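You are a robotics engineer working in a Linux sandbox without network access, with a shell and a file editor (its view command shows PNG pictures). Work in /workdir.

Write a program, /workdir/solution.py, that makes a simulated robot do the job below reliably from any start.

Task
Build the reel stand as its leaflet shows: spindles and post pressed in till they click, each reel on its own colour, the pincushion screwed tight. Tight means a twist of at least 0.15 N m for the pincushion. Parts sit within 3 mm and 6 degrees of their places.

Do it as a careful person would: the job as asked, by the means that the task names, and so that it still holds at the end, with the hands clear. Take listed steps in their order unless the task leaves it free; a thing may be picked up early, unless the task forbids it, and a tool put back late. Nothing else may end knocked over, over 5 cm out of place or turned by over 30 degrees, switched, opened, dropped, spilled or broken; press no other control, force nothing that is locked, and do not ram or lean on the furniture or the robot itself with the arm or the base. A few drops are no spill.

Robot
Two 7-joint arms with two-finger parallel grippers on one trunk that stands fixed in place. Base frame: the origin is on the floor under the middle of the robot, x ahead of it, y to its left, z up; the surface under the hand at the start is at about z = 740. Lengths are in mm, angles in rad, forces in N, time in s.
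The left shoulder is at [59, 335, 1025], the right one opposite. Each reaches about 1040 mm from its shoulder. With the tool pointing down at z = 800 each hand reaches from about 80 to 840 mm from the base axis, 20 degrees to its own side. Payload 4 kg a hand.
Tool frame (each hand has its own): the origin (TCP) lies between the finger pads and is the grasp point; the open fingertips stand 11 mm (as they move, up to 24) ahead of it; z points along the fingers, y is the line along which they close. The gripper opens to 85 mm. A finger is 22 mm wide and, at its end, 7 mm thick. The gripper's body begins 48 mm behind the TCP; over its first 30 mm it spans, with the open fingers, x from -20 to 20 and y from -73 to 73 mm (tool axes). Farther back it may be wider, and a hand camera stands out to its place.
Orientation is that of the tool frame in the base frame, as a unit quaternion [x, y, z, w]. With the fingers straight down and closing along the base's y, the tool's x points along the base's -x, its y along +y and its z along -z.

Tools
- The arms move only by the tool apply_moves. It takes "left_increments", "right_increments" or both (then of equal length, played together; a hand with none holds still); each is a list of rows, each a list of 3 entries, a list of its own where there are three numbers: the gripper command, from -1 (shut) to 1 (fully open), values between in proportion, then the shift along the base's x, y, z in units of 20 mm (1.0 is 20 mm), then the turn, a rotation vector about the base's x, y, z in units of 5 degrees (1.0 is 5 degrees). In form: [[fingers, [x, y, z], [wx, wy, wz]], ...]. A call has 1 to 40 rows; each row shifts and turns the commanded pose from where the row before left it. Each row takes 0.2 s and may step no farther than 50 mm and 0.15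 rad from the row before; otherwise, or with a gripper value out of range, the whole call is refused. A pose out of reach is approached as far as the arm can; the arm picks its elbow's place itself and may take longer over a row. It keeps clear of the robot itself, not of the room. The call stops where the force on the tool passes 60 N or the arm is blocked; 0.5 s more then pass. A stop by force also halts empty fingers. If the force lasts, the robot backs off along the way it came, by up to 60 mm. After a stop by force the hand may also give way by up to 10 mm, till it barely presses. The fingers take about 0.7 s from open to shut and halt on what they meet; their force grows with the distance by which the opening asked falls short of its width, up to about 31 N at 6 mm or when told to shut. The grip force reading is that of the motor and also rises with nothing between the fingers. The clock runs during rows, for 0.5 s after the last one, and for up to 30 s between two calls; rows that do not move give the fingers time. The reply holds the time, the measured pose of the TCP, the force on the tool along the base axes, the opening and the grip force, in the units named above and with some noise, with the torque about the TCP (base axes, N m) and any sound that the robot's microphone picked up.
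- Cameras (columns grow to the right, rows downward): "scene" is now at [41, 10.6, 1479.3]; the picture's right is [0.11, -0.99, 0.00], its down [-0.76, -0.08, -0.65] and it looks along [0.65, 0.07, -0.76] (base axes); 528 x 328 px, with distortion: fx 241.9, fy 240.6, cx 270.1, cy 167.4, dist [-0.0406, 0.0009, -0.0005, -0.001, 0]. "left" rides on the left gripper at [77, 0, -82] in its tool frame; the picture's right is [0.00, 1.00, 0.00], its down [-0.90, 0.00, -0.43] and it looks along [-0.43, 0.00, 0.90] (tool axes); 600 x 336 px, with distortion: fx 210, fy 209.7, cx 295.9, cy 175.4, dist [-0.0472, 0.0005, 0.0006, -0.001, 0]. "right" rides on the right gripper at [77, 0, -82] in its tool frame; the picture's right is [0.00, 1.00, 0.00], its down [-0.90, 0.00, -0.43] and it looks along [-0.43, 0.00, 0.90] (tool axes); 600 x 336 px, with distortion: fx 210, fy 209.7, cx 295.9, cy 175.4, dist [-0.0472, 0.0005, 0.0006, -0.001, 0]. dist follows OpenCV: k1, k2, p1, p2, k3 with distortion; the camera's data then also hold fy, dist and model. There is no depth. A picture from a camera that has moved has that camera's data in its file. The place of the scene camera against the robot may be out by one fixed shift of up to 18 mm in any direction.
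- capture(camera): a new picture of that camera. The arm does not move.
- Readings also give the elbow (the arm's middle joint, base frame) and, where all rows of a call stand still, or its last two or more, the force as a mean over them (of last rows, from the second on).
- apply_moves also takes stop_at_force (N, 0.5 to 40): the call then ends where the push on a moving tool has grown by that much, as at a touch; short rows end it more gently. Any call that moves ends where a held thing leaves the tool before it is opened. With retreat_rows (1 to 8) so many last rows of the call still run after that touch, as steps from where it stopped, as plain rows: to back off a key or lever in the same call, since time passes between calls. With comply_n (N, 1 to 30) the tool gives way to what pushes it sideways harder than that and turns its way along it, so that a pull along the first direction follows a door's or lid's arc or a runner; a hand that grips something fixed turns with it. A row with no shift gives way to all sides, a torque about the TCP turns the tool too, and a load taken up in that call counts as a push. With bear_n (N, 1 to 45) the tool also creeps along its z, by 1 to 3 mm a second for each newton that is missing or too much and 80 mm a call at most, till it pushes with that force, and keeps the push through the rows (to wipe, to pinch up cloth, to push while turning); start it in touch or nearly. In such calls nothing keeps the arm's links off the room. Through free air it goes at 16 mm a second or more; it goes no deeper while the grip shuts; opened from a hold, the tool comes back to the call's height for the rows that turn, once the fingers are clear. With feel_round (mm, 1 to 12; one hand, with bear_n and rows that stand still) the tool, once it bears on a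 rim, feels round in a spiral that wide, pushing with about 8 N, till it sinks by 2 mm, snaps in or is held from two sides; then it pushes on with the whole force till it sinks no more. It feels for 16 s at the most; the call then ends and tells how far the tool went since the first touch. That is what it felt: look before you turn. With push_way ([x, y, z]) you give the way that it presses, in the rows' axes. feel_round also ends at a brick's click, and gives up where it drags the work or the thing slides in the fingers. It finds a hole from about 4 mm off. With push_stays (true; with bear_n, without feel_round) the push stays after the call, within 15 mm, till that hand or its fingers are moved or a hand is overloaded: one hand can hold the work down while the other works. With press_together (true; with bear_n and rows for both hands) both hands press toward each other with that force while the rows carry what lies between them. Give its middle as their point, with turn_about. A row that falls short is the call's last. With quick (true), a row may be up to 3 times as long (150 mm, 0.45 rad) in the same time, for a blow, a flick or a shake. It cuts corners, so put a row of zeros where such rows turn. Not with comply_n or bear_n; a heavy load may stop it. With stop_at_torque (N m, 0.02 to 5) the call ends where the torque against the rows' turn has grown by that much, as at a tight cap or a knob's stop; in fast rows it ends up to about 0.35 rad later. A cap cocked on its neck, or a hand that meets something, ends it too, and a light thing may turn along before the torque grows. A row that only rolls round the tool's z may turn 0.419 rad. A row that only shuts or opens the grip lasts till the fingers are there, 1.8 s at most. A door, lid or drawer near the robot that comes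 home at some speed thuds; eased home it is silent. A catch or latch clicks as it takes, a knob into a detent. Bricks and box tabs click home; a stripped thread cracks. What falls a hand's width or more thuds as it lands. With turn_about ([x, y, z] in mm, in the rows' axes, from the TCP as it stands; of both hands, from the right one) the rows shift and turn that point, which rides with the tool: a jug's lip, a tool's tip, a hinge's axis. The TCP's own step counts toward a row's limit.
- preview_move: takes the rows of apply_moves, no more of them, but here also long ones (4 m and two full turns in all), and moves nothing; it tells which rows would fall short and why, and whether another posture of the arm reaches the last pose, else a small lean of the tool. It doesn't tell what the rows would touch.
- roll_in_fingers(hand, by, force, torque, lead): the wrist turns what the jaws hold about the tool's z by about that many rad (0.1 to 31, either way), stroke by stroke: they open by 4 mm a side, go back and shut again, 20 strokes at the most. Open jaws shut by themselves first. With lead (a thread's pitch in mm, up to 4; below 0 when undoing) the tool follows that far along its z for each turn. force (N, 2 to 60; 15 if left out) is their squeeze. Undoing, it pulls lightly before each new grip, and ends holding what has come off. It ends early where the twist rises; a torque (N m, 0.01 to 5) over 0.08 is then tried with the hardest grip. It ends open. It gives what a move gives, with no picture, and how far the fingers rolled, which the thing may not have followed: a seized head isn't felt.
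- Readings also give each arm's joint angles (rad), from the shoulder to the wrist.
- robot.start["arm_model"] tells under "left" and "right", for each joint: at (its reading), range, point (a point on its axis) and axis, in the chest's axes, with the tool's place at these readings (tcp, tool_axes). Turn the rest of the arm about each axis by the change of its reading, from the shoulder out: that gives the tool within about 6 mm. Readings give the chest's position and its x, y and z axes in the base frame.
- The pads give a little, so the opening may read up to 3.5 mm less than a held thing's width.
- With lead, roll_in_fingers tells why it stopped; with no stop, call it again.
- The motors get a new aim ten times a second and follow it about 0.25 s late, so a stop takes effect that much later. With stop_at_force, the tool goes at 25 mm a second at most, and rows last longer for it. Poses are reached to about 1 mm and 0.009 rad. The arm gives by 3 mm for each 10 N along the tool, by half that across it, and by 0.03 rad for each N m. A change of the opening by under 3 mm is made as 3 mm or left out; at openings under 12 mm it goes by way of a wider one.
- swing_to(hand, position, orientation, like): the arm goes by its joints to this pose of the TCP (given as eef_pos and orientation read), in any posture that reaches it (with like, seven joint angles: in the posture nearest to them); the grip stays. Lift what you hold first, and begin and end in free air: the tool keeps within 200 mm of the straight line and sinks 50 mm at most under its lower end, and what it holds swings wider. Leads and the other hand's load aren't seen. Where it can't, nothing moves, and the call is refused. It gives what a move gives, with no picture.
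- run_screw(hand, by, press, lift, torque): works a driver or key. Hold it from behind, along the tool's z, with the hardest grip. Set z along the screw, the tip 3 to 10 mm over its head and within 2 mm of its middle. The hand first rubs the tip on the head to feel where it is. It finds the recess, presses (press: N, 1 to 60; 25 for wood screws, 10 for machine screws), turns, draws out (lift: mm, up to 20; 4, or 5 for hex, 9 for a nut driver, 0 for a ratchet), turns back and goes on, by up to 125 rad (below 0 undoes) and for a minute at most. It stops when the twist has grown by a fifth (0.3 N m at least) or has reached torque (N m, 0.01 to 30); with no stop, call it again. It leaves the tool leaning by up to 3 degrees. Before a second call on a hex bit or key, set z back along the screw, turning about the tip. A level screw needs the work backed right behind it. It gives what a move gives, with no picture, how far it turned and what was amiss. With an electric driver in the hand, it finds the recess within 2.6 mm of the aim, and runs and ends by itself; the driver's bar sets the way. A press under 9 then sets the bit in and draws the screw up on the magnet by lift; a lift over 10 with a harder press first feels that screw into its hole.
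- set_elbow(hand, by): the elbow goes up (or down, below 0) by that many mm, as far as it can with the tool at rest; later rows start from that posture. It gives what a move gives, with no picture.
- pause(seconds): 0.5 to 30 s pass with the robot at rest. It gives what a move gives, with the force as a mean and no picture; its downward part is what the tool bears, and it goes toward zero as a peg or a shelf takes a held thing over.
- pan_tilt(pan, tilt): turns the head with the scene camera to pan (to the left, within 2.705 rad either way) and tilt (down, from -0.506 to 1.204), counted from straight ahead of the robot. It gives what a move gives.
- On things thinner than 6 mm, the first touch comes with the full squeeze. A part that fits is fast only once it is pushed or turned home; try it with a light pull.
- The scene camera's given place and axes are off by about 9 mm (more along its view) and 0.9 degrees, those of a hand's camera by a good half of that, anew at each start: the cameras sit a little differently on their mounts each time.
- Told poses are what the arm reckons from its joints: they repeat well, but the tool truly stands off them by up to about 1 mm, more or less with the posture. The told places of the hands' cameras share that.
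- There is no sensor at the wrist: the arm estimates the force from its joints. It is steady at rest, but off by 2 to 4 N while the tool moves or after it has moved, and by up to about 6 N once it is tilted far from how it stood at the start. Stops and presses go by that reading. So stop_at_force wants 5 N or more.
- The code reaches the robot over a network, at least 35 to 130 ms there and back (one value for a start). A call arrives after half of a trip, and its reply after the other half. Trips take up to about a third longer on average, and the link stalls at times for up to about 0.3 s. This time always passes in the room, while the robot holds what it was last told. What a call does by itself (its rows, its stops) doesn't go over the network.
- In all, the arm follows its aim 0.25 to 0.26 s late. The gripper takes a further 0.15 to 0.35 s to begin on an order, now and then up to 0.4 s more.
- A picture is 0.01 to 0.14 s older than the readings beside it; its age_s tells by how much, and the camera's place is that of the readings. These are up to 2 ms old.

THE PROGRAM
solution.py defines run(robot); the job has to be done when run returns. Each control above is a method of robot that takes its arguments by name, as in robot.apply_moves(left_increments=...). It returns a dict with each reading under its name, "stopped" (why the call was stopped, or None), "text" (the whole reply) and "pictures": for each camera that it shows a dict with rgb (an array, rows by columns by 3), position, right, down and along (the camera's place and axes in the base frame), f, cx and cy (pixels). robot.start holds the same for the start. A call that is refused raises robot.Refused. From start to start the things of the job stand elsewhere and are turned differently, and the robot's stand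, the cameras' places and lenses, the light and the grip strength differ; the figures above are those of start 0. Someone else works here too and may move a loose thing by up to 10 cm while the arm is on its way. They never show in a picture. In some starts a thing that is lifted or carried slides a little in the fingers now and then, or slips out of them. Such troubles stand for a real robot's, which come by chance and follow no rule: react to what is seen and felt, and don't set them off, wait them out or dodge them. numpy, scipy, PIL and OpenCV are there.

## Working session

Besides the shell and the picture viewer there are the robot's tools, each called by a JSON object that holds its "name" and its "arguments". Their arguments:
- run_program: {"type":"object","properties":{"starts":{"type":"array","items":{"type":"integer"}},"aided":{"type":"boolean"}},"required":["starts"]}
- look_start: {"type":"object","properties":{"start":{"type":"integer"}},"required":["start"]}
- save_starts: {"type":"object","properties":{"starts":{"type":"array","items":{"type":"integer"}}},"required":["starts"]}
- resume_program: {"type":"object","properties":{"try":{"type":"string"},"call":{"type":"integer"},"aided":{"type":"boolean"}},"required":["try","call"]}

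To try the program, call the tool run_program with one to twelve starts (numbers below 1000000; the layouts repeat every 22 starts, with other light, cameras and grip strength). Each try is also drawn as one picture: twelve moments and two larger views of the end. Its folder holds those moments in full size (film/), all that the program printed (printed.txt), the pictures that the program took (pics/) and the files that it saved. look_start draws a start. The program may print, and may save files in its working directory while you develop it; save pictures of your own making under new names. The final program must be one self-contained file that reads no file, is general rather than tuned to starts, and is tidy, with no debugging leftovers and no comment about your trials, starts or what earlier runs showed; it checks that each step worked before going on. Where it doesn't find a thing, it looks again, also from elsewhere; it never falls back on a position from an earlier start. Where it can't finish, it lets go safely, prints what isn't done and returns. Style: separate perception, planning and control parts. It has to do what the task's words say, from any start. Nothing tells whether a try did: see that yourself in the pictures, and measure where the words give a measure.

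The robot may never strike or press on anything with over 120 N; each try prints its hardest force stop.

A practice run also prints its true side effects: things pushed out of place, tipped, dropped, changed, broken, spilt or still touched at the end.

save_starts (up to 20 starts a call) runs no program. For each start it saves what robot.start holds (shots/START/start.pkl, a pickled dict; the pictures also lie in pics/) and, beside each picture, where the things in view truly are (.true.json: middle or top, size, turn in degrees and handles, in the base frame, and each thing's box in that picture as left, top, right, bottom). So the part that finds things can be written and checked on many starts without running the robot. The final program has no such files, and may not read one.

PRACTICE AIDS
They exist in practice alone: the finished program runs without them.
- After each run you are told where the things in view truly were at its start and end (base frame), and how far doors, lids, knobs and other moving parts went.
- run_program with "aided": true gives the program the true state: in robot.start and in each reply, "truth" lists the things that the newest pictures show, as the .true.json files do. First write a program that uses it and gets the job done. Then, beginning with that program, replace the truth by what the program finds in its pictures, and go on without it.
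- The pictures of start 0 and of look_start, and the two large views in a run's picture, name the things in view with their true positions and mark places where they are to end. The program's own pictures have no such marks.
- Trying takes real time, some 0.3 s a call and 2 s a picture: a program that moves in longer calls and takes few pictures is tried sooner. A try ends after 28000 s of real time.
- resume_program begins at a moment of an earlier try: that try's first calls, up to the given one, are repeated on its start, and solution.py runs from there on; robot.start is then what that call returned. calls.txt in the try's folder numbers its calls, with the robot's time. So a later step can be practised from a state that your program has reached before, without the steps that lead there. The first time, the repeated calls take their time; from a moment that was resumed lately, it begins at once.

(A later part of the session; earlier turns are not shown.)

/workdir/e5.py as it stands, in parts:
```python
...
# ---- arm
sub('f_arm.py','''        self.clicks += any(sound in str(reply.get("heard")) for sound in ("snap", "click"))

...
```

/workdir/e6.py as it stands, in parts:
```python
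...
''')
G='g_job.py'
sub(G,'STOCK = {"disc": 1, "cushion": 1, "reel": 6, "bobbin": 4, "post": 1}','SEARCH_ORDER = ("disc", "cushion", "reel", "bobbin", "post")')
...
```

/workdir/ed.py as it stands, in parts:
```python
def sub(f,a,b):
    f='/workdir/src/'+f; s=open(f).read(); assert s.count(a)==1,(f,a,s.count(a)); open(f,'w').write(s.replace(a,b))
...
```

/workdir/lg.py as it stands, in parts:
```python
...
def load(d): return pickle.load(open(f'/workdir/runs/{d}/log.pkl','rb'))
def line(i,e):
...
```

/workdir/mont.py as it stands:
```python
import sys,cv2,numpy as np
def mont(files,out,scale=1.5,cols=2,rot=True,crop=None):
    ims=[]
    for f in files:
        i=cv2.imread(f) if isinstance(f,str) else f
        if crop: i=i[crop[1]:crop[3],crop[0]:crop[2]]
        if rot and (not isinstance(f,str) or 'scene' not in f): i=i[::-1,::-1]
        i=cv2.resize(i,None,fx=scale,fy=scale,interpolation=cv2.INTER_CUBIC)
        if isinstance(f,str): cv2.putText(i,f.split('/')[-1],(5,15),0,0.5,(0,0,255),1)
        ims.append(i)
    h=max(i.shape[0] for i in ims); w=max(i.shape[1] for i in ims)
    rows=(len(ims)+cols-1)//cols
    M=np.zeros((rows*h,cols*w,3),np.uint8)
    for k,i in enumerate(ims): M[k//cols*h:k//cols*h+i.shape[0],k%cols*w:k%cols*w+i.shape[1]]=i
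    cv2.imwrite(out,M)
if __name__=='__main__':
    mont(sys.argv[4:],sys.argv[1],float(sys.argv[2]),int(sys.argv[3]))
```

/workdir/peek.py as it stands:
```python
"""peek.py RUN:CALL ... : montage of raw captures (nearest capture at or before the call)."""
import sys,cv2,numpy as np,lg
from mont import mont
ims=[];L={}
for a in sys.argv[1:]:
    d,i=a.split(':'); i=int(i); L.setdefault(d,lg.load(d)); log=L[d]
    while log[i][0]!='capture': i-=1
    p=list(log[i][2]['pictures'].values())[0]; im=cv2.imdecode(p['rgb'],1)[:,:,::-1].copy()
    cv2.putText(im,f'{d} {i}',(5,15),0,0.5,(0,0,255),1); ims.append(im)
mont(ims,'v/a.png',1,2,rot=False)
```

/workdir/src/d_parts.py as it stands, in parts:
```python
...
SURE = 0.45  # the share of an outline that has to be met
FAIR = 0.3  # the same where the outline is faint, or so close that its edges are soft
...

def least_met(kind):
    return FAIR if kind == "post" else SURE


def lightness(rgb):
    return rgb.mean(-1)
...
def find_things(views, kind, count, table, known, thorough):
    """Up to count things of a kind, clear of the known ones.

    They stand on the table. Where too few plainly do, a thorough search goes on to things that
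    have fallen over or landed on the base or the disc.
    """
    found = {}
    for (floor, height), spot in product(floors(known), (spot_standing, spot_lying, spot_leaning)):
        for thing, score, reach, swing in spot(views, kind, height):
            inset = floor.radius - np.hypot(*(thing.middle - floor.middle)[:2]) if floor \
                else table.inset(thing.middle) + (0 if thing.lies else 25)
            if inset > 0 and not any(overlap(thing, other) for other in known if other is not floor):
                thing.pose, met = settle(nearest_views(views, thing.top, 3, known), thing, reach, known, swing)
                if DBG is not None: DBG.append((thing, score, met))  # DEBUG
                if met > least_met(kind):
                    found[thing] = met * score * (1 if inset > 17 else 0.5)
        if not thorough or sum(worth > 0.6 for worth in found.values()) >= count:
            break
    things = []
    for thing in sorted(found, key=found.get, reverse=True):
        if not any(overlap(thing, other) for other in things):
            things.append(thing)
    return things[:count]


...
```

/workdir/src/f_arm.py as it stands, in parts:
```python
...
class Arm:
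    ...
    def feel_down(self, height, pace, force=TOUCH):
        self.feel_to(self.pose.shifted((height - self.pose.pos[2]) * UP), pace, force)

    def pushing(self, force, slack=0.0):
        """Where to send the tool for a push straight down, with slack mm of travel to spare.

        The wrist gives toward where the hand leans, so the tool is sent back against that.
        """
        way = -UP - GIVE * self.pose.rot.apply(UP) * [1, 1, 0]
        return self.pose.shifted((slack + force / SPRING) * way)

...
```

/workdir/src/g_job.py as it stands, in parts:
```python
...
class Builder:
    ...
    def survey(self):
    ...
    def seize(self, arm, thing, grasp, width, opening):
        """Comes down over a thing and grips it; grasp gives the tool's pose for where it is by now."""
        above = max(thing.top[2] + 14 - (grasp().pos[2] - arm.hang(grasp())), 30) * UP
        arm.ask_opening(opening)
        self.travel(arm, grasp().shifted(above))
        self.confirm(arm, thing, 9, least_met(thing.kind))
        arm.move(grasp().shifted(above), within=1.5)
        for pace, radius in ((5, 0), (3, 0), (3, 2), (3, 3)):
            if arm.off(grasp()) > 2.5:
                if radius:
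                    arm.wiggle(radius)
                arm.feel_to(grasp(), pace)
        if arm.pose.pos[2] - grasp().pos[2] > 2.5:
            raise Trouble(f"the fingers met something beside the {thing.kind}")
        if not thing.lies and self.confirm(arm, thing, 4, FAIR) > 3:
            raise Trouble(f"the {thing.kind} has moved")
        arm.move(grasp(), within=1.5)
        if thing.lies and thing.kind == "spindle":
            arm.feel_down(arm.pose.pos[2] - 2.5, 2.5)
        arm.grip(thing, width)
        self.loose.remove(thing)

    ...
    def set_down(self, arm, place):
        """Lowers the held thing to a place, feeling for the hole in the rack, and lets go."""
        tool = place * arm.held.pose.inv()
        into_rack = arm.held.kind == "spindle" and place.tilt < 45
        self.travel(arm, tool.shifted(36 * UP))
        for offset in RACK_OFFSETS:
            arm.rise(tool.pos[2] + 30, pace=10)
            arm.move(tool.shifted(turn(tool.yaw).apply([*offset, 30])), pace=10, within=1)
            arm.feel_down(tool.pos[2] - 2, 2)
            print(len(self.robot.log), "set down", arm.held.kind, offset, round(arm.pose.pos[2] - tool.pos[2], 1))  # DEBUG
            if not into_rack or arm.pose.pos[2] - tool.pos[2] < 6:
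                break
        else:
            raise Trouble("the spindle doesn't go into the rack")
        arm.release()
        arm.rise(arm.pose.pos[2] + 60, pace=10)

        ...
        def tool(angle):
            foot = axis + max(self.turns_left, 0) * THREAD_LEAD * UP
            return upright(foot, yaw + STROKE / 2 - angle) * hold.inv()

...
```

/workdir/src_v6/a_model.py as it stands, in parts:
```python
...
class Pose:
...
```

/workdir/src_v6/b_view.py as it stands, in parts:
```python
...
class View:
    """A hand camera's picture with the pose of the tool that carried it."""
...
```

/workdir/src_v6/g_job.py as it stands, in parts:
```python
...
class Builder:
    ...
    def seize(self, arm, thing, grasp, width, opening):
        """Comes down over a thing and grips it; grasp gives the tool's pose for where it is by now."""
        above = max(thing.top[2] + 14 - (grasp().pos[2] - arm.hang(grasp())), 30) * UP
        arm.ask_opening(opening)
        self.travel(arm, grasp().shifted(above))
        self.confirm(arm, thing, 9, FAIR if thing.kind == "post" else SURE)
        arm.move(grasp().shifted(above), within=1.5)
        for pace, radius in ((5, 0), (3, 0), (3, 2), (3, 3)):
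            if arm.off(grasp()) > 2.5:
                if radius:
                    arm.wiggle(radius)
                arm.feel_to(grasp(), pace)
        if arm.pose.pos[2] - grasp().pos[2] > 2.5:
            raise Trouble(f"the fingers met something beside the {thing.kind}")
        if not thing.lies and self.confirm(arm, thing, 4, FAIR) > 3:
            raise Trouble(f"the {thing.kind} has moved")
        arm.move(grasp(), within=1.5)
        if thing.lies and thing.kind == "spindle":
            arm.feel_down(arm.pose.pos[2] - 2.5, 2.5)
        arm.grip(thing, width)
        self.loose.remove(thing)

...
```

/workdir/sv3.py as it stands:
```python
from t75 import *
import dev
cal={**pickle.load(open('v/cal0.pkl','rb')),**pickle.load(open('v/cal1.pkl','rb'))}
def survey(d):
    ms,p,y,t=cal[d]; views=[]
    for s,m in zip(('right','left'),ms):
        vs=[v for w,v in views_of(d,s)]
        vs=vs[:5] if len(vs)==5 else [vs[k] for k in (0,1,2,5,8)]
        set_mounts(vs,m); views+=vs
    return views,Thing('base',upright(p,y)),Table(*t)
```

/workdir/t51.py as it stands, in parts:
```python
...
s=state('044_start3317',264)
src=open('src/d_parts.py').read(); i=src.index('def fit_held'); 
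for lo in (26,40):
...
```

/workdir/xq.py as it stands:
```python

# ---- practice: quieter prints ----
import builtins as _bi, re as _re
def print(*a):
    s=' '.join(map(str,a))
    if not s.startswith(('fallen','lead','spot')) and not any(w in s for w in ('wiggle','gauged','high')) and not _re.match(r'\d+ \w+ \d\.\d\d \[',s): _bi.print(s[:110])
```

```bash
cd /workdir && python - <<'E'
from ed import *
sub('d_parts.py','''def least_met(kind):
    return FAIR if kind == "post" else SURE


''','')
sub('d_parts.py','if met > least_met(kind):','if met > (FAIR if kind == "post" and not thing.lies else SURE):')
sub('g_job.py','least_met(thing.kind)','FAIR if thing.kind == "post" else SURE')
sub('g_job.py','''            arm.feel_down(tool.pos[2] - 2, 2)
            print(''','''            arm.lower(tool.pos[2], 2)
            print(''')
sub('f_arm.py','''    def pushing(''','''    def lower(self, height, pace):
        """Feels down for a floor at about that height; a stop well above it has to come twice."""
        self.feel_down(height - 2, pace)
        if self.pose.pos[2] - height > 6:
            self.feel_down(height - 2, pace)

    def pushing(''')
E
python - <<'E'
from sv3 import *
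import lg
views,base,table=survey('063_start7701')
dev.DBG=[]; r=find_things(views,'post',1,table,[base],False); print(r[0].pose.pos,r[0].pose.yaw,[(t.pose.pos.round(),round(s,2),round(m,2)) for t,s,m in dev.DBG])
L=lg.load('063_start7701'); ms=cal['063_start7701'][0]
def view(i):
    s=L[i][1]['camera']; p=L[i][2]['pictures'][s]; j=i
    while L[j][0]=='capture': j-=1
    r=L[j][2]
    return View({**p,'rgb':cv2.imdecode(p['rgb'],1)},Pose(np.array(r[s+'_eef_pos'],float),Rotation.from_quat(r[s+'_orientation'])),r[s+'_gripper_width'],ms[s=='left'])
for calls in ((289,292,294,299,301,304),(307,310,312,316,319,321)):
    dev.DBG=[]; r=find_things([view(i) for i in calls],'post',1,table,[base],True); print(r[0].pose.pos,r[0].pose.yaw,[(t.pose.pos.round(),round(s,2),round(m,2)) for t,s,m in dev.DBG if m>0.3])
print(lg.line(329,L[329]))
E
```

```text
[ 807.3 -141.4  740. ] -37.71293604448998 [(array([ 807., -141.,  740.]), 0.76, 0.44)]
[ 807.6 -141.2  740. ] -33.51895760532079 [(array([ 808., -141.,  740.]), 0.83, 0.64), (array([ 897., -318.,  754.]), 0.97, 0.33)]
[ 807.5 -141.4  740. ] -33.29843898212743 [(array([ 807., -141.,  740.]), 0.89, 0.65), (array([ 908., -346.,  754.]), 0.96, 0.38), (array([ 891., -107.,  754.]), 0.94, 0.32), (array([887., -12., 754.]), 0.94, 0.31)]
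329 t557 r 1  p806.0,-146.4,822.7 y57 F-1.3,-0.8,-0.3 w28.1   take>seize>grip>set_opening
```

```bash
cd /workdir && sed -i '/print("felt"/d' src/g_job.py && ./build.sh xq.py
```

```text
2292 solution.py
```

{"name": "run_program", "arguments": {"starts": [7706,7707,7708,7709,7710,7711,7712,7713,7714,7715,7716,7717]}}

```text
start 7706: the program ran to its end; ended at 939 s after 680 calls; force stops 0; side effects: none; picture: runs/064_start7706/film.png
truly, at the start (base frame, mm): reel stand base middle [691.0, 108.0, 758.0], turned -13.0 degrees; red cotton reel middle [639.0, 367.0, 763.0], turned -62.0 degrees; orange cotton reel middle [542.0, 371.0, 763.0], turned -167.0 degrees; yellow cotton reel middle [795.0, 497.0, 763.0], turned -87.0 degrees; green cotton reel middle [640.0, 281.0, 763.0], turned -96.0 degrees; blue cotton reel middle [759.0, 304.0, 763.0], turned -61.0 degrees; purple cotton reel middle [762.0, 379.0, 763.0], turned -89.0 degrees; bobbin disc middle [609.0, -108.0, 752.0], turned -94.0 degrees; bobbin middle [618.0, -225.0, 746.0], turned 140.0 degrees; bobbin middle [814.0, -231.0, 746.0], turned -29.0 degrees; bobbin middle [554.0, -260.0, 746.0], turned 149.0 degrees; bobbin middle [805.0, -75.0, 746.0], turned -175.0 degrees; spindle middle [590.0, 442.0, 783.0], turned -92.0 degrees; spindle middle [630.0, 441.0, 783.0], turned -92.0 degrees; spindle middle [670.0, 440.0, 783.0], turned -92.0 degrees; spindle middle [710.0, 439.0, 783.0], turned -92.0 degrees
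truly, at the end (base frame, mm): reel stand base middle [692.0, 110.0, 758.0], turned -13.0 degrees; red cotton reel middle [640.0, 53.0, 785.0], turned -91.0 degrees; orange cotton reel middle [617.0, 128.0, 785.0], turned 168.0 degrees; yellow cotton reel middle [670.0, 185.0, 785.0], turned -133.0 degrees; green cotton reel middle [746.0, 166.0, 785.0], turned -102.0 degrees; blue cotton reel middle [769.0, 92.0, 785.0], turned -77.0 degrees; purple cotton reel middle [716.0, 35.0, 785.0], turned -68.0 degrees; bobbin disc middle [693.0, 110.0, 869.0], turned -103.0 degrees; bobbin middle [701.0, 147.0, 871.0], turned -173.0 degrees; bobbin middle [656.0, 118.0, 871.0], turned -20.0 degrees; bobbin middle [729.0, 101.0, 871.0], turned 143.0 degrees; bobbin middle [684.0, 73.0, 871.0], turned -150.0 degrees; spindle middle [768.0, 92.0, 786.0], turned -123.0 degrees; spindle middle [746.0, 166.0, 786.0], turned -117.0 degrees; spindle middle [715.0, 35.0, 786.0], turned -128.0 degrees; spindle middle [670.0, 184.0, 786.0], turned -116.0 degrees
677 tight 2156.0 [-0.08 -0.06 -0.02  0.3   0.6 ] 0.2

start 7707: the program ran to its end; ended at 985 s after 707 calls; force stops 0; side effects: none; picture: runs/064_start7707/film.png
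truly, at the start (base frame, mm): reel stand base middle [704.0, -12.0, 758.0], turned -91.0 degrees; red cotton reel middle [646.0, 138.0, 763.0], turned -85.0 degrees; orange cotton reel middle [799.0, 275.0, 763.0], turned -157.0 degrees; yellow cotton reel middle [563.0, 125.0, 763.0], turned 89.0 degrees; green cotton reel middle [658.0, 281.0, 763.0], turned 21.0 degrees; blue cotton reel middle [626.0, 208.0, 763.0], turned 10.0 degrees; purple cotton reel middle [777.0, 179.0, 763.0], turned 37.0 degrees; bobbin disc middle [606.0, -230.0, 752.0], turned -114.0 degrees; bobbin middle [814.0, -370.0, 746.0], turned -97.0 degrees; bobbin middle [564.0, 43.0, 746.0], turned -126.0 degrees; bobbin middle [729.0, -309.0, 746.0], turned -153.0 degrees; bobbin middle [643.0, -391.0, 746.0], turned 46.0 degrees; spindle middle [572.0, 368.0, 783.0], turned -91.0 degrees; spindle middle [612.0, 368.0, 783.0], turned -91.0 degrees; spindle middle [652.0, 367.0, 783.0], turned -91.0 degrees; spindle middle [692.0, 367.0, 783.0], turned -91.0 degrees
truly, at the end (base frame, mm): reel stand base middle [706.0, -13.0, 758.0], turned -92.0 degrees; red cotton reel middle [641.0, 29.0, 785.0], turned -95.0 degrees; orange cotton reel middle [709.0, 65.0, 785.0], turned 178.0 degrees; yellow cotton reel middle [776.0, 24.0, 785.0], turned 87.0 degrees; green cotton reel middle [772.0, -55.0, 785.0], turned 1.0 degrees; blue cotton reel middle [703.0, -91.0, 785.0], turned -11.0 degrees; purple cotton reel middle [636.0, -49.0, 785.0], turned 15.0 degrees; bobbin disc middle [706.0, -13.0, 869.0], turned -93.0 degrees; bobbin middle [668.0, -11.0, 871.0], turned -67.0 degrees; bobbin middle [743.0, -15.0, 871.0], turned -127.0 degrees; bobbin middle [704.0, -50.0, 871.0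], turned -101.0 degrees; bobbin middle [708.0, 25.0, 871.0], turned 116.0 degrees; spindle middle [775.0, 24.0, 786.0], turned -119.0 degrees; spindle middle [772.0, -54.0, 786.0], turned -126.0 degrees; spindle middle [703.0, -91.0, 786.0], turned -143.0 degrees; spindle middle [640.0, 29.0, 786.0], turned -122.0 degrees
Looking again: the reel isn't where it was
  at 165
703 tight 2142.0 [ 0.   -0.04  0.08  0.42  0.41] 0.14

start 7708: the program ran to its end; ended at 984 s after 690 calls; force stops 0; side effects: none; picture: runs/064_start7708/film.png
truly, at the start (base frame, mm): reel stand base middle [704.0, -10.0, 758.0], turned -83.0 degrees; red cotton reel middle [528.0, 105.0, 763.0], turned -54.0 degrees; orange cotton reel middle [593.0, 293.0, 763.0], turned -80.0 degrees; yellow cotton reel middle [719.0, 283.0, 763.0], turned -8.0 degrees; green cotton reel middle [728.0, 205.0, 763.0], turned -140.0 degrees; blue cotton reel middle [657.0, 244.0, 763.0], turned 23.0 degrees; purple cotton reel middle [802.0, 236.0, 763.0], turned 100.0 degrees; bobbin disc middle [611.0, -208.0, 752.0], turned -173.0 degrees; bobbin middle [725.0, -169.0, 746.0], turned -61.0 degrees; bobbin middle [762.0, -349.0, 746.0], turned 177.0 degrees; bobbin middle [605.0, -320.0, 746.0], turned -165.0 degrees; bobbin middle [680.0, -332.0, 746.0], turned 16.0 degrees; spindle middle [605.0, 356.0, 783.0], turned -90.0 degrees; spindle middle [645.0, 356.0, 783.0], turned -90.0 degrees; spindle middle [685.0, 356.0, 783.0], turned -90.0 degrees; spindle middle [725.0, 355.0, 783.0], turned -90.0 degrees
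truly, at the end (base frame, mm): reel stand base middle [704.0, -8.0, 758.0], turned -83.0 degrees; red cotton reel middle [633.0, 22.0, 785.0], turned -57.0 degrees; orange cotton reel middle [696.0, 69.0, 785.0], turned -79.0 degrees; yellow cotton reel middle [767.0, 38.0, 785.0], turned -27.0 degrees; green cotton reel middle [776.0, -39.0, 785.0], turned -156.0 degrees; blue cotton reel middle [713.0, -86.0, 785.0], turned -1.0 degrees; purple cotton reel middle [641.0, -55.0, 785.0], turned 74.0 degrees; bobbin disc middle [704.0, -8.0, 869.0], turned -173.0 degrees; bobbin middle [700.0, 29.0, 871.0], turned -5.0 degrees; bobbin middle [667.0, -13.0, 871.0], turned -154.0 degrees; bobbin middle [741.0, -4.0, 871.0], turned -140.0 degrees; bobbin middle [709.0, -46.0, 871.0], turned 79.0 degrees; spindle middle [776.0, -39.0, 786.0], turned -121.0 degrees; spindle middle [767.0, 38.0, 786.0], turned -116.0 degrees; spindle middle [713.0, -86.0, 786.0], turned -126.0 degrees; spindle middle [695.0, 69.0, 786.0], turned -116.0 degrees
686 tight 2184.0 [0.09 0.35 0.16 0.44 0.31] 0.09

start 7709: the program ran to its end; ended at 950 s after 683 calls; force stops 0; side effects: none; picture: runs/064_start7709/film.png
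truly, at the start (base frame, mm): reel stand base middle [694.0, 39.0, 758.0], turned 175.0 degrees; red cotton reel middle [610.0, 202.0, 763.0], turned -173.0 degrees; orange cotton reel middle [570.0, 411.0, 763.0], turned -29.0 degrees; yellow cotton reel middle [608.0, 268.0, 763.0], turned -124.0 degrees; green cotton reel middle [732.0, 434.0, 763.0], turned -151.0 degrees; blue cotton reel middle [660.0, 409.0, 763.0], turned -169.0 degrees; purple cotton reel middle [740.0, 241.0, 763.0], turned -19.0 degrees; bobbin disc middle [597.0, -234.0, 752.0], turned -165.0 degrees; bobbin middle [517.0, -18.0, 746.0], turned 59.0 degrees; bobbin middle [702.0, -286.0, 746.0], turned 104.0 degrees; bobbin middle [648.0, -133.0, 746.0], turned -100.0 degrees; bobbin middle [718.0, -351.0, 746.0], turned 80.0 degrees; spindle middle [604.0, 340.0, 783.0], turned -91.0 degrees; spindle middle [644.0, 339.0, 783.0], turned -91.0 degrees; spindle middle [684.0, 338.0, 783.0], turned -91.0 degrees; spindle middle [724.0, 337.0, 783.0], turned -91.0 degrees
truly, at the end (base frame, mm): reel stand base middle [694.0, 39.0, 758.0], turned 175.0 degrees; red cotton reel middle [739.0, 102.0, 785.0], turned 173.0 degrees; orange cotton reel middle [771.0, 32.0, 785.0], turned -61.0 degrees; yellow cotton reel middle [727.0, -32.0, 785.0], turned -146.0 degrees; green cotton reel middle [650.0, -25.0, 785.0], turned 169.0 degrees; blue cotton reel middle [616.0, 45.0, 785.0], turned 158.0 degrees; purple cotton reel middle [662.0, 109.0, 785.0], turned -33.0 degrees; bobbin disc middle [694.0, 39.0, 869.0], turned 175.0 degrees; bobbin middle [731.0, 36.0, 871.0], turned 74.0 degrees; bobbin middle [690.0, 2.0, 871.0], turned 160.0 degrees; bobbin middle [698.0, 77.0, 871.0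], turned -56.0 degrees; bobbin middle [656.0, 42.0, 871.0], turned 104.0 degrees; spindle middle [772.0, 32.0, 786.0], turned -115.0 degrees; spindle middle [739.0, 103.0, 786.0], turned -111.0 degrees; spindle middle [727.0, -32.0, 786.0], turned -121.0 degrees; spindle middle [649.0, -25.0, 786.0], turned -124.0 degrees
679 tight 2142.0 [ 0.05 -0.19  0.07  0.18  0.52] 0.18

start 7710: the program ran to its end; ended at 983 s after 691 calls; force stops 0; side effects: none; picture: runs/064_start7710/film.png
truly, at the start (base frame, mm): reel stand base middle [638.0, -46.0, 758.0], turned -86.0 degrees; red cotton reel middle [568.0, 412.0, 763.0], turned -68.0 degrees; orange cotton reel middle [539.0, 296.0, 763.0], turned -13.0 degrees; yellow cotton reel middle [778.0, 262.0, 763.0], turned -109.0 degrees; green cotton reel middle [709.0, 124.0, 763.0], turned -78.0 degrees; blue cotton reel middle [591.0, 117.0, 763.0], turned 175.0 degrees; purple cotton reel middle [776.0, 112.0, 763.0], turned -101.0 degrees; bobbin disc middle [622.0, -287.0, 752.0], turned 178.0 degrees; bobbin middle [777.0, -396.0, 746.0], turned 56.0 degrees; bobbin middle [716.0, -353.0, 746.0], turned 151.0 degrees; bobbin middle [639.0, -370.0, 746.0], turned 59.0 degrees; bobbin middle [710.0, -249.0, 746.0], turned -97.0 degrees; spindle middle [601.0, 346.0, 783.0], turned -91.0 degrees; spindle middle [641.0, 345.0, 783.0], turned -91.0 degrees; spindle middle [681.0, 344.0, 783.0], turned -91.0 degrees; spindle middle [721.0, 344.0, 783.0], turned -91.0 degrees
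truly, at the end (base frame, mm): reel stand base middle [638.0, -45.0, 758.0], turned -84.0 degrees; red cotton reel middle [567.0, -14.0, 785.0], turned -108.0 degrees; orange cotton reel middle [629.0, 33.0, 785.0], turned 5.0 degrees; yellow cotton reel middle [701.0, 1.0, 785.0], turned -128.0 degrees; green cotton reel middle [710.0, -76.0, 785.0], turned -89.0 degrees; blue cotton reel middle [646.0, -123.0, 785.0], turned 160.0 degrees; purple cotton reel middle [575.0, -91.0, 785.0], turned -121.0 degrees; bobbin disc middle [638.0, -45.0, 869.0], turned -174.0 degrees; bobbin middle [601.0, -50.0, 871.0], turned 109.0 degrees; bobbin middle [634.0, -8.0, 871.0], turned -135.0 degrees; bobbin middle [675.0, -41.0, 871.0], turned 91.0 degrees; bobbin middle [642.0, -83.0, 871.0], turned -39.0 degrees; spindle middle [709.0, -76.0, 786.0], turned -123.0 degrees; spindle middle [701.0, 1.0, 786.0], turned -117.0 degrees; spindle middle [647.0, -123.0, 786.0], turned -128.0 degrees; spindle middle [629.0, 32.0, 786.0], turned -117.0 degrees
688 tight 2170.0 [-0.07 -0.08  0.06  0.42  0.78] 0.16

start 7711: the program ran to its end; ended at 738 s after 386 calls; force stops 0; side effects: none; picture: runs/064_start7711/film.png
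truly, at the start (base frame, mm): reel stand base middle [717.0, 83.0, 758.0], turned 180.0 degrees; red cotton reel middle [723.0, 371.0, 763.0], turned -155.0 degrees; orange cotton reel middle [533.0, 356.0, 763.0], turned 16.0 degrees; yellow cotton reel middle [601.0, 249.0, 763.0], turned -82.0 degrees; green cotton reel middle [568.0, 148.0, 763.0], turned 157.0 degrees; blue cotton reel middle [794.0, 513.0, 763.0], turned -129.0 degrees; purple cotton reel middle [702.0, 277.0, 763.0], turned -164.0 degrees; bobbin disc middle [634.0, -213.0, 752.0], turned 92.0 degrees; bobbin middle [588.0, -56.0, 746.0], turned 169.0 degrees; bobbin middle [822.0, -161.0, 746.0], turned 10.0 degrees; bobbin middle [632.0, -54.0, 746.0], turned 119.0 degrees; bobbin middle [778.0, -171.0, 746.0], turned -48.0 degrees; spindle middle [595.0, 450.0, 783.0], turned -90.0 degrees; spindle middle [635.0, 450.0, 783.0], turned -90.0 degrees; spindle middle [675.0, 450.0, 783.0], turned -90.0 degrees; spindle middle [715.0, 450.0, 783.0], turned -90.0 degrees
truly, at the end (base frame, mm): reel stand base middle [716.0, 83.0, 758.0], turned 179.0 degrees; red cotton reel middle [723.0, 371.0, 763.0], turned -155.0 degrees; orange cotton reel middle [533.0, 356.0, 763.0], turned 16.0 degrees; yellow cotton reel middle [601.0, 249.0, 763.0], turned -82.0 degrees; green cotton reel middle [568.0, 148.0, 763.0], turned 157.0 degrees; blue cotton reel middle [794.0, 513.0, 763.0], turned -129.0 degrees; purple cotton reel middle [702.0, 277.0, 763.0], turned -164.0 degrees; bobbin disc middle [634.0, -213.0, 752.0], turned 92.0 degrees; bobbin middle [588.0, -56.0, 746.0], turned 169.0 degrees; bobbin middle [822.0, -161.0, 746.0], turned 10.0 degrees; bobbin middle [632.0, -54.0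, 746.0], turned 119.0 degrees; bobbin middle [778.0, -171.0, 746.0], turned -48.0 degrees; spindle middle [852.0, 192.0, 744.0], turned -180.0 degrees; spindle middle [756.0, 150.0, 786.0], turned -116.0 degrees; spindle middle [794.0, 82.0, 786.0], turned -110.0 degrees; spindle middle [754.0, 15.0, 786.0], turned -126.0 degrees
Looking again: the spindle has left the fingers
  at 36
66 inspect spindle [852. 192. 744.] 0.61
95 inspect spindle [852. 192. 744.] 0.69
127 inspect spindle [852. 192. 744.] 0.71
156 inspect spindle [852. 192. 744.] 0.73
183 inspect spindle [852. 192. 744.] 0.74
209 inspect spindle [852. 192. 744.] 0.73
Looking again: no spindle stands in sight
  at 209
237 inspect spindle [852. 192. 744.] 0.81
Looking again: no spindle stands in sight
  at 237
277 inspect spindle [852. 191. 744.] 0.78
Looking again: no spindle stands in sight
  at 277
300 inspect spindle [852. 192. 744.] 0.86
Looking again: no spindle stands in sight
  at 300
327 inspect spindle [852. 192. 744.] 0.83
Looking again: no spindle stands in sight
  at 327
357 inspect spindle [852. 192. 744.] 0.86
Looking again: no spindle stands in sight
  at 357
385 inspect spindle [852. 192. 744.] 0.89
Looking again: no spindle stands in sight
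  at 385
Stopped: the spindle couldn't be fitted. Not done: 1 x spindle, 6 x reel, 1 x post, 1 x disc, 4 x bobbin, 1 x

start 7712: the program ran to its end; ended at 1010 s after 700 calls; force stops 0; side effects: none; picture: runs/064_start7712/film.png
truly, at the start (base frame, mm): reel stand base middle [713.0, -68.0, 758.0], turned -95.0 degrees; red cotton reel middle [637.0, 88.0, 763.0], turned -99.0 degrees; orange cotton reel middle [559.0, 4.0, 763.0], turned 135.0 degrees; yellow cotton reel middle [763.0, 370.0, 763.0], turned 58.0 degrees; green cotton reel middle [622.0, 236.0, 763.0], turned 60.0 degrees; blue cotton reel middle [593.0, 169.0, 763.0], turned -29.0 degrees; purple cotton reel middle [738.0, 115.0, 763.0], turned -14.0 degrees; bobbin disc middle [679.0, -274.0, 752.0], turned -22.0 degrees; bobbin middle [550.0, -266.0, 746.0], turned 107.0 degrees; bobbin middle [683.0, -417.0, 746.0], turned 122.0 degrees; bobbin middle [816.0, -327.0, 746.0], turned -160.0 degrees; bobbin middle [569.0, -351.0, 746.0], turned -55.0 degrees; spindle middle [595.0, 300.0, 783.0], turned -90.0 degrees; spindle middle [635.0, 300.0, 783.0], turned -90.0 degrees; spindle middle [675.0, 300.0, 783.0], turned -90.0 degrees; spindle middle [715.0, 300.0, 783.0], turned -90.0 degrees
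truly, at the end (base frame, mm): reel stand base middle [712.0, -70.0, 758.0], turned -97.0 degrees; red cotton reel middle [651.0, -22.0, 785.0], turned -108.0 degrees; orange cotton reel middle [722.0, 7.0, 785.0], turned 140.0 degrees; yellow cotton reel middle [784.0, -39.0, 785.0], turned 27.0 degrees; green cotton reel middle [775.0, -116.0, 785.0], turned 46.0 degrees; blue cotton reel middle [703.0, -147.0, 785.0], turned -50.0 degrees; purple cotton reel middle [641.0, -99.0, 785.0], turned -34.0 degrees; bobbin disc middle [713.0, -70.0, 869.0], turned -7.0 degrees; bobbin middle [750.0, -74.0, 871.0], turned 118.0 degrees; bobbin middle [707.0, -107.0, 871.0], turned 176.0 degrees; bobbin middle [675.0, -65.0, 871.0], turned -138.0 degrees; bobbin middle [718.0, -32.0, 871.0], turned 9.0 degrees; spindle middle [784.0, -39.0, 786.0], turned -115.0 degrees; spindle middle [775.0, -117.0, 786.0], turned -119.0 degrees; spindle middle [722.0, 8.0, 786.0], turned -113.0 degrees; spindle middle [703.0, -147.0, 786.0], turned -124.0 degrees
296 pressed on post True
697 tight 2156.0 [-0.08 -0.04 -0.    0.18  0.9 ] 0.17

start 7713: the program ran to its end; ended at 1320 s after 912 calls; force stops 0; side effects: none; picture: runs/064_start7713/film.png
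truly, at the start (base frame, mm): reel stand base middle [701.0, 84.0, 758.0], turned -89.0 degrees; red cotton reel middle [587.0, 291.0, 763.0], turned -6.0 degrees; orange cotton reel middle [582.0, -89.0, 763.0], turned -25.0 degrees; yellow cotton reel middle [734.0, 307.0, 763.0], turned -62.0 degrees; green cotton reel middle [709.0, 231.0, 763.0], turned -176.0 degrees; blue cotton reel middle [666.0, 291.0, 763.0], turned -110.0 degrees; purple cotton reel middle [803.0, 241.0, 763.0], turned -113.0 degrees; bobbin disc middle [606.0, -228.0, 752.0], turned -69.0 degrees; bobbin middle [678.0, -106.0, 746.0], turned -44.0 degrees; bobbin middle [576.0, -325.0, 746.0], turned -164.0 degrees; bobbin middle [692.0, -54.0, 746.0], turned 94.0 degrees; bobbin middle [766.0, -186.0, 746.0], turned -154.0 degrees; spindle middle [557.0, 444.0, 783.0], turned -97.0 degrees; spindle middle [597.0, 439.0, 783.0], turned -97.0 degrees; spindle middle [636.0, 434.0, 783.0], turned -97.0 degrees; spindle middle [676.0, 430.0, 783.0], turned -97.0 degrees
truly, at the end (base frame, mm): reel stand base middle [702.0, 85.0, 758.0], turned -89.0 degrees; red cotton reel middle [634.0, 122.0, 785.0], turned -22.0 degrees; orange cotton reel middle [701.0, 162.0, 785.0], turned -11.0 degrees; yellow cotton reel middle [770.0, 125.0, 785.0], turned -76.0 degrees; green cotton reel middle [771.0, 47.0, 785.0], turned 171.0 degrees; blue cotton reel middle [705.0, 7.0, 785.0], turned -132.0 degrees; purple cotton reel middle [636.0, 44.0, 785.0], turned 166.0 degrees; bobbin disc middle [702.0, 85.0, 869.0], turned -89.0 degrees; bobbin middle [703.0, 47.0, 871.0], turned -4.0 degrees; bobbin middle [740.0, 86.0, 871.0], turned -142.0 degrees; bobbin middle [702.0, 123.0, 871.0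], turned 135.0 degrees; bobbin middle [665.0, 84.0, 871.0], turned -130.0 degrees; spindle middle [771.0, 47.0, 786.0], turned -131.0 degrees; spindle middle [769.0, 125.0, 786.0], turned -124.0 degrees; spindle middle [704.0, 7.0, 786.0], turned -134.0 degrees; spindle middle [700.0, 163.0, 786.0], turned -120.0 degrees
Looking again: the reel isn't where it was
  at 225
Looking again: the reel has left the fingers
  at 254
281 inspect reel [740. 233. 758.] 0.79
281 right reel [740. 233. 758.] left 0.1 lean -24 36 to [730. 322. 740.] 0
299 set down reel (0, 0) 0.6
Looking again: the reel has left the fingers
  at 315
341 inspect reel [664. 370. 758.] 0.79
341 right reel [664. 370. 758.] left 9.1 lean 0 46.0 to [692. 329. 758.] 90
357 set down reel (0, 0) -0.2
359 right reel [670. 337. 758.] left 0.1 lean -24 36 to [730. 322. 740.] 0
Looking again: the reel isn't where it was
  at 364
391 inspect reel [676. 353. 758.] 0.66
391 right reel [676. 353. 758.] left 0.1 lean -30 36 to [730. 322. 740.] 0
408 set down reel (0, 0) 0.5
Looking again: the disc has left the fingers
  at 494
908 tight 2142.0 [-0.02 -0.09  0.05  0.45  0.25] 0.16

start 7714: the program ran to its end; ended at 977 s after 690 calls; force stops 0; side effects: none; picture: runs/064_start7714/film.png
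truly, at the start (base frame, mm): reel stand base middle [684.0, 26.0, 758.0], turned 174.0 degrees; red cotton reel middle [580.0, 187.0, 763.0], turned 131.0 degrees; orange cotton reel middle [712.0, 198.0, 763.0], turned -77.0 degrees; yellow cotton reel middle [718.0, 286.0, 763.0], turned 56.0 degrees; green cotton reel middle [655.0, 199.0, 763.0], turned -174.0 degrees; blue cotton reel middle [733.0, 408.0, 763.0], turned 7.0 degrees; purple cotton reel middle [628.0, 285.0, 763.0], turned -92.0 degrees; bobbin disc middle [634.0, -254.0, 752.0], turned 94.0 degrees; bobbin middle [838.0, -311.0, 746.0], turned 162.0 degrees; bobbin middle [839.0, -398.0, 746.0], turned 96.0 degrees; bobbin middle [647.0, -407.0, 746.0], turned 86.0 degrees; bobbin middle [597.0, -163.0, 746.0], turned 92.0 degrees; spindle middle [595.0, 350.0, 783.0], turned -90.0 degrees; spindle middle [635.0, 350.0, 783.0], turned -90.0 degrees; spindle middle [675.0, 350.0, 783.0], turned -90.0 degrees; spindle middle [715.0, 350.0, 783.0], turned -90.0 degrees
truly, at the end (base frame, mm): reel stand base middle [685.0, 25.0, 758.0], turned 172.0 degrees; red cotton reel middle [733.0, 86.0, 785.0], turned 125.0 degrees; orange cotton reel middle [762.0, 14.0, 785.0], turned -91.0 degrees; yellow cotton reel middle [715.0, -47.0, 785.0], turned 19.0 degrees; green cotton reel middle [637.0, -36.0, 785.0], turned 164.0 degrees; blue cotton reel middle [608.0, 36.0, 785.0], turned -69.0 degrees; purple cotton reel middle [656.0, 98.0, 785.0], turned -108.0 degrees; bobbin disc middle [685.0, 25.0, 869.0], turned 82.0 degrees; bobbin middle [680.0, -13.0, 871.0], turned -143.0 degrees; bobbin middle [647.0, 30.0, 871.0], turned 123.0 degrees; bobbin middle [690.0, 62.0, 871.0], turned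 156.0 degrees; bobbin middle [722.0, 20.0, 871.0], turned 83.0 degrees; spindle middle [762.0, 15.0, 786.0], turned -117.0 degrees; spindle middle [732.0, 87.0, 786.0], turned -113.0 degrees; spindle middle [714.0, -47.0, 786.0], turned -123.0 degrees; spindle middle [655.0, 97.0, 786.0], turned -114.0 degrees
687 tight 2142.0 [-0.03  0.    0.05  0.45  0.72] 0.16

start 7715: the program ran to its end; ended at 980 s after 722 calls; force stops 0; side effects: none; picture: runs/064_start7715/film.png
truly, at the start (base frame, mm): reel stand base middle [687.0, -16.0, 758.0], turned -94.0 degrees; red cotton reel middle [776.0, 260.0, 763.0], turned -171.0 degrees; orange cotton reel middle [521.0, 17.0, 763.0], turned 59.0 degrees; yellow cotton reel middle [591.0, 404.0, 763.0], turned -141.0 degrees; green cotton reel middle [597.0, 160.0, 763.0], turned 26.0 degrees; blue cotton reel middle [728.0, 199.0, 763.0], turned 4.0 degrees; purple cotton reel middle [793.0, 187.0, 763.0], turned -115.0 degrees; bobbin disc middle [677.0, -224.0, 752.0], turned -163.0 degrees; bobbin middle [795.0, -335.0, 746.0], turned 9.0 degrees; bobbin middle [720.0, -339.0, 746.0], turned -70.0 degrees; bobbin middle [644.0, -353.0, 746.0], turned 2.0 degrees; bobbin middle [711.0, -392.0, 746.0], turned 94.0 degrees; spindle middle [577.0, 321.0, 783.0], turned -90.0 degrees; spindle middle [617.0, 320.0, 783.0], turned -90.0 degrees; spindle middle [657.0, 320.0, 783.0], turned -90.0 degrees; spindle middle [697.0, 320.0, 783.0], turned -90.0 degrees
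truly, at the end (base frame, mm): reel stand base middle [687.0, -15.0, 758.0], turned -94.0 degrees; red cotton reel middle [623.0, 29.0, 785.0], turned -153.0 degrees; orange cotton reel middle [692.0, 63.0, 785.0], turned 70.0 degrees; yellow cotton reel middle [756.0, 19.0, 785.0], turned -174.0 degrees; green cotton reel middle [751.0, -59.0, 785.0], turned 14.0 degrees; blue cotton reel middle [681.0, -93.0, 785.0], turned -19.0 degrees; purple cotton reel middle [616.0, -49.0, 785.0], turned -138.0 degrees; bobbin disc middle [687.0, -14.0, 869.0], turned 176.0 degrees; bobbin middle [649.0, -12.0, 871.0], turned 38.0 degrees; bobbin middle [690.0, 23.0, 871.0], turned 4.0 degrees; bobbin middle [724.0, -17.0, 871.0], turned 19.0 degrees; bobbin middle [684.0, -53.0, 871.0], turned 99.0 degrees; spindle middle [757.0, 20.0, 786.0], turned -113.0 degrees; spindle middle [751.0, -58.0, 786.0], turned -119.0 degrees; spindle middle [692.0, 63.0, 786.0], turned -112.0 degrees; spindle middle [681.0, -92.0, 786.0], turned -116.0 degrees
Looking again: the reel isn't where it was
  at 164
Looking again: the bobbin has left the fingers
  at 344
719 tight 2142.0 [-0.03 -0.09 -0.14  0.17  0.49] 0.13

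start 7716: the program ran to its end; ended at 1141 s after 794 calls; force stops 0; side effects: none; picture: runs/064_start7716/film.png
truly, at the start (base frame, mm): reel stand base middle [711.0, -46.0, 758.0], turned -87.0 degrees; red cotton reel middle [775.0, 215.0, 763.0], turned -59.0 degrees; orange cotton reel middle [555.0, -54.0, 763.0], turned 76.0 degrees; yellow cotton reel middle [639.0, 112.0, 763.0], turned 8.0 degrees; green cotton reel middle [633.0, 183.0, 763.0], turned 58.0 degrees; blue cotton reel middle [566.0, 187.0, 763.0], turned 64.0 degrees; purple cotton reel middle [772.0, 128.0, 763.0], turned -141.0 degrees; bobbin disc middle [660.0, -313.0, 752.0], turned -117.0 degrees; bobbin middle [558.0, -206.0, 746.0], turned -124.0 degrees; bobbin middle [697.0, -424.0, 746.0], turned -42.0 degrees; bobbin middle [762.0, -354.0, 746.0], turned -84.0 degrees; bobbin middle [771.0, -423.0, 746.0], turned -163.0 degrees; spindle middle [586.0, 338.0, 783.0], turned -99.0 degrees; spindle middle [626.0, 332.0, 783.0], turned -99.0 degrees; spindle middle [665.0, 325.0, 783.0], turned -99.0 degrees; spindle middle [705.0, 319.0, 783.0], turned -99.0 degrees
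truly, at the end (base frame, mm): reel stand base middle [712.0, -47.0, 758.0], turned -88.0 degrees; red cotton reel middle [644.0, -10.0, 785.0], turned -78.0 degrees; orange cotton reel middle [710.0, 31.0, 785.0], turned 76.0 degrees; yellow cotton reel middle [778.0, -7.0, 785.0], turned 3.0 degrees; green cotton reel middle [780.0, -84.0, 785.0], turned 43.0 degrees; blue cotton reel middle [714.0, -124.0, 785.0], turned 45.0 degrees; purple cotton reel middle [645.0, -88.0, 785.0], turned -162.0 degrees; bobbin disc middle [712.0, -47.0, 869.0], turned -88.0 degrees; bobbin middle [749.0, -45.0, 871.0], turned -114.0 degrees; bobbin middle [713.0, -84.0, 871.0], turned 17.0 degrees; bobbin middle [674.0, -48.0, 871.0], turned -132.0 degrees; spindle middle [781.0, -84.0, 786.0], turned -135.0 degrees; spindle middle [714.0, -125.0, 786.0], turned -164.0 degrees; spindle middle [778.0, -6.0, 786.0], turned -126.0 degrees; spindle middle [710.0, 31.0, 786.0], turned -131.0 degrees; spindle middle [646.0, -88.0, 786.0], turned -134.0 degrees
Looking again: the spindle has left the fingers
  at 54
80 inspect spindle [717. 128. 744.] 0.94
80 right spindle [717. 128. 744.] left 9.4 lean 0 75.0 to [725. 248. 744.] 90
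95 set down spindle (0, 0) -0.1
97 right spindle [688. 241. 744.] left 0.1 lean -15 8 to [626. 333. 746.] 0
117 set down spindle (0, 0) 2.2
Looking again: the reel isn't where it was
  at 304
790 tight 2156.0 [-0.04 -0.02 -0.    0.57  0.54] 0.18

start 7717: the program ran to its end; ended at 967 s after 690 calls; force stops 0; side effects: none; picture: runs/064_start7717/film.png
truly, at the start (base frame, mm): reel stand base middle [689.0, -23.0, 758.0], turned 172.0 degrees; red cotton reel middle [608.0, 175.0, 763.0], turned -52.0 degrees; orange cotton reel middle [778.0, 236.0, 763.0], turned 77.0 degrees; yellow cotton reel middle [530.0, 191.0, 763.0], turned 97.0 degrees; green cotton reel middle [743.0, 420.0, 763.0], turned -174.0 degrees; blue cotton reel middle [643.0, 289.0, 763.0], turned -9.0 degrees; purple cotton reel middle [708.0, 159.0, 763.0], turned -152.0 degrees; bobbin disc middle [567.0, -249.0, 752.0], turned 127.0 degrees; bobbin middle [803.0, -299.0, 746.0], turned 120.0 degrees; bobbin middle [724.0, -360.0, 746.0], turned 89.0 degrees; bobbin middle [688.0, -268.0, 746.0], turned 82.0 degrees; bobbin middle [748.0, -291.0, 746.0], turned -161.0 degrees; spindle middle [602.0, 362.0, 783.0], turned -89.0 degrees; spindle middle [642.0, 362.0, 783.0], turned -89.0 degrees; spindle middle [682.0, 363.0, 783.0], turned -89.0 degrees; spindle middle [722.0, 363.0, 783.0], turned -89.0 degrees
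truly, at the end (base frame, mm): reel stand base middle [690.0, -21.0, 758.0], turned 172.0 degrees; red cotton reel middle [738.0, 41.0, 785.0], turned -61.0 degrees; orange cotton reel middle [767.0, -32.0, 785.0], turned 57.0 degrees; yellow cotton reel middle [720.0, -94.0, 785.0], turned 79.0 degrees; green cotton reel middle [642.0, -83.0, 785.0], turned 101.0 degrees; blue cotton reel middle [612.0, -12.0, 785.0], turned -37.0 degrees; purple cotton reel middle [660.0, 51.0, 785.0], turned -162.0 degrees; bobbin disc middle [690.0, -21.0, 869.0], turned 83.0 degrees; bobbin middle [652.0, -17.0, 871.0], turned 136.0 degrees; bobbin middle [694.0, 16.0, 871.0], turned 153.0 degrees; bobbin middle [727.0, -26.0, 871.0], turned 91.0 degrees; bobbin middle [685.0, -59.0, 871.0], turned -111.0 degrees; spindle middle [767.0, -32.0, 786.0], turned -120.0 degrees; spindle middle [737.0, 40.0, 786.0], turned -116.0 degrees; spindle middle [719.0, -94.0, 786.0], turned -125.0 degrees; spindle middle [660.0, 51.0, 786.0], turned -117.0 degrees
687 tight 2156.0 [-0.29  0.19  0.18  0.42  0.45] 0.2
```

```bash
cd /workdir && python lg.py 064_start7711 30 38 | cut -c1-150 && python peek.py 064_start7711:47 064_start7711:62 064_start7711:65 064_start7711:384
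```

```text
30 t58 l 13 [6.0] p593.5,449.4,798.8 y12 F-0.6,-0.1,1.6 w26.0   take>seize>feel_to
31 capture left take>seize>confirm>look
32 t59 l 1  p593.9,449.4,798.7 y12 F-0.7,-0.7,1.7 w7.6   take>seize>grip>set_opening
33 t60 l 3  p594.3,449.1,825.1 y12 F0.0,-0.1,-0.1 w7.6   take>rise>move
34 t62 l 3  p593.4,448.9,897.1 y12 F-0.1,0.9,2.0 w7.6   put>insert>start_on_seat>aim>travel>rise>move
35 t64 l 11  p758.6,127.7,898.4 y-16 F-1.4,1.4,1.0 w0.0 STOP thud put>insert>start_on_seat>aim>travel>move
36 t65 l 1  p758.5,127.9,898.3 y-16 F-1.2,1.7,1.3 w26.0   let_go>release>set_opening
37 t66 l 2  p758.1,128.1,940.1 y-16 F-0.8,1.1,0.2 w26.0   look_again>sweep_views>rise>move
```

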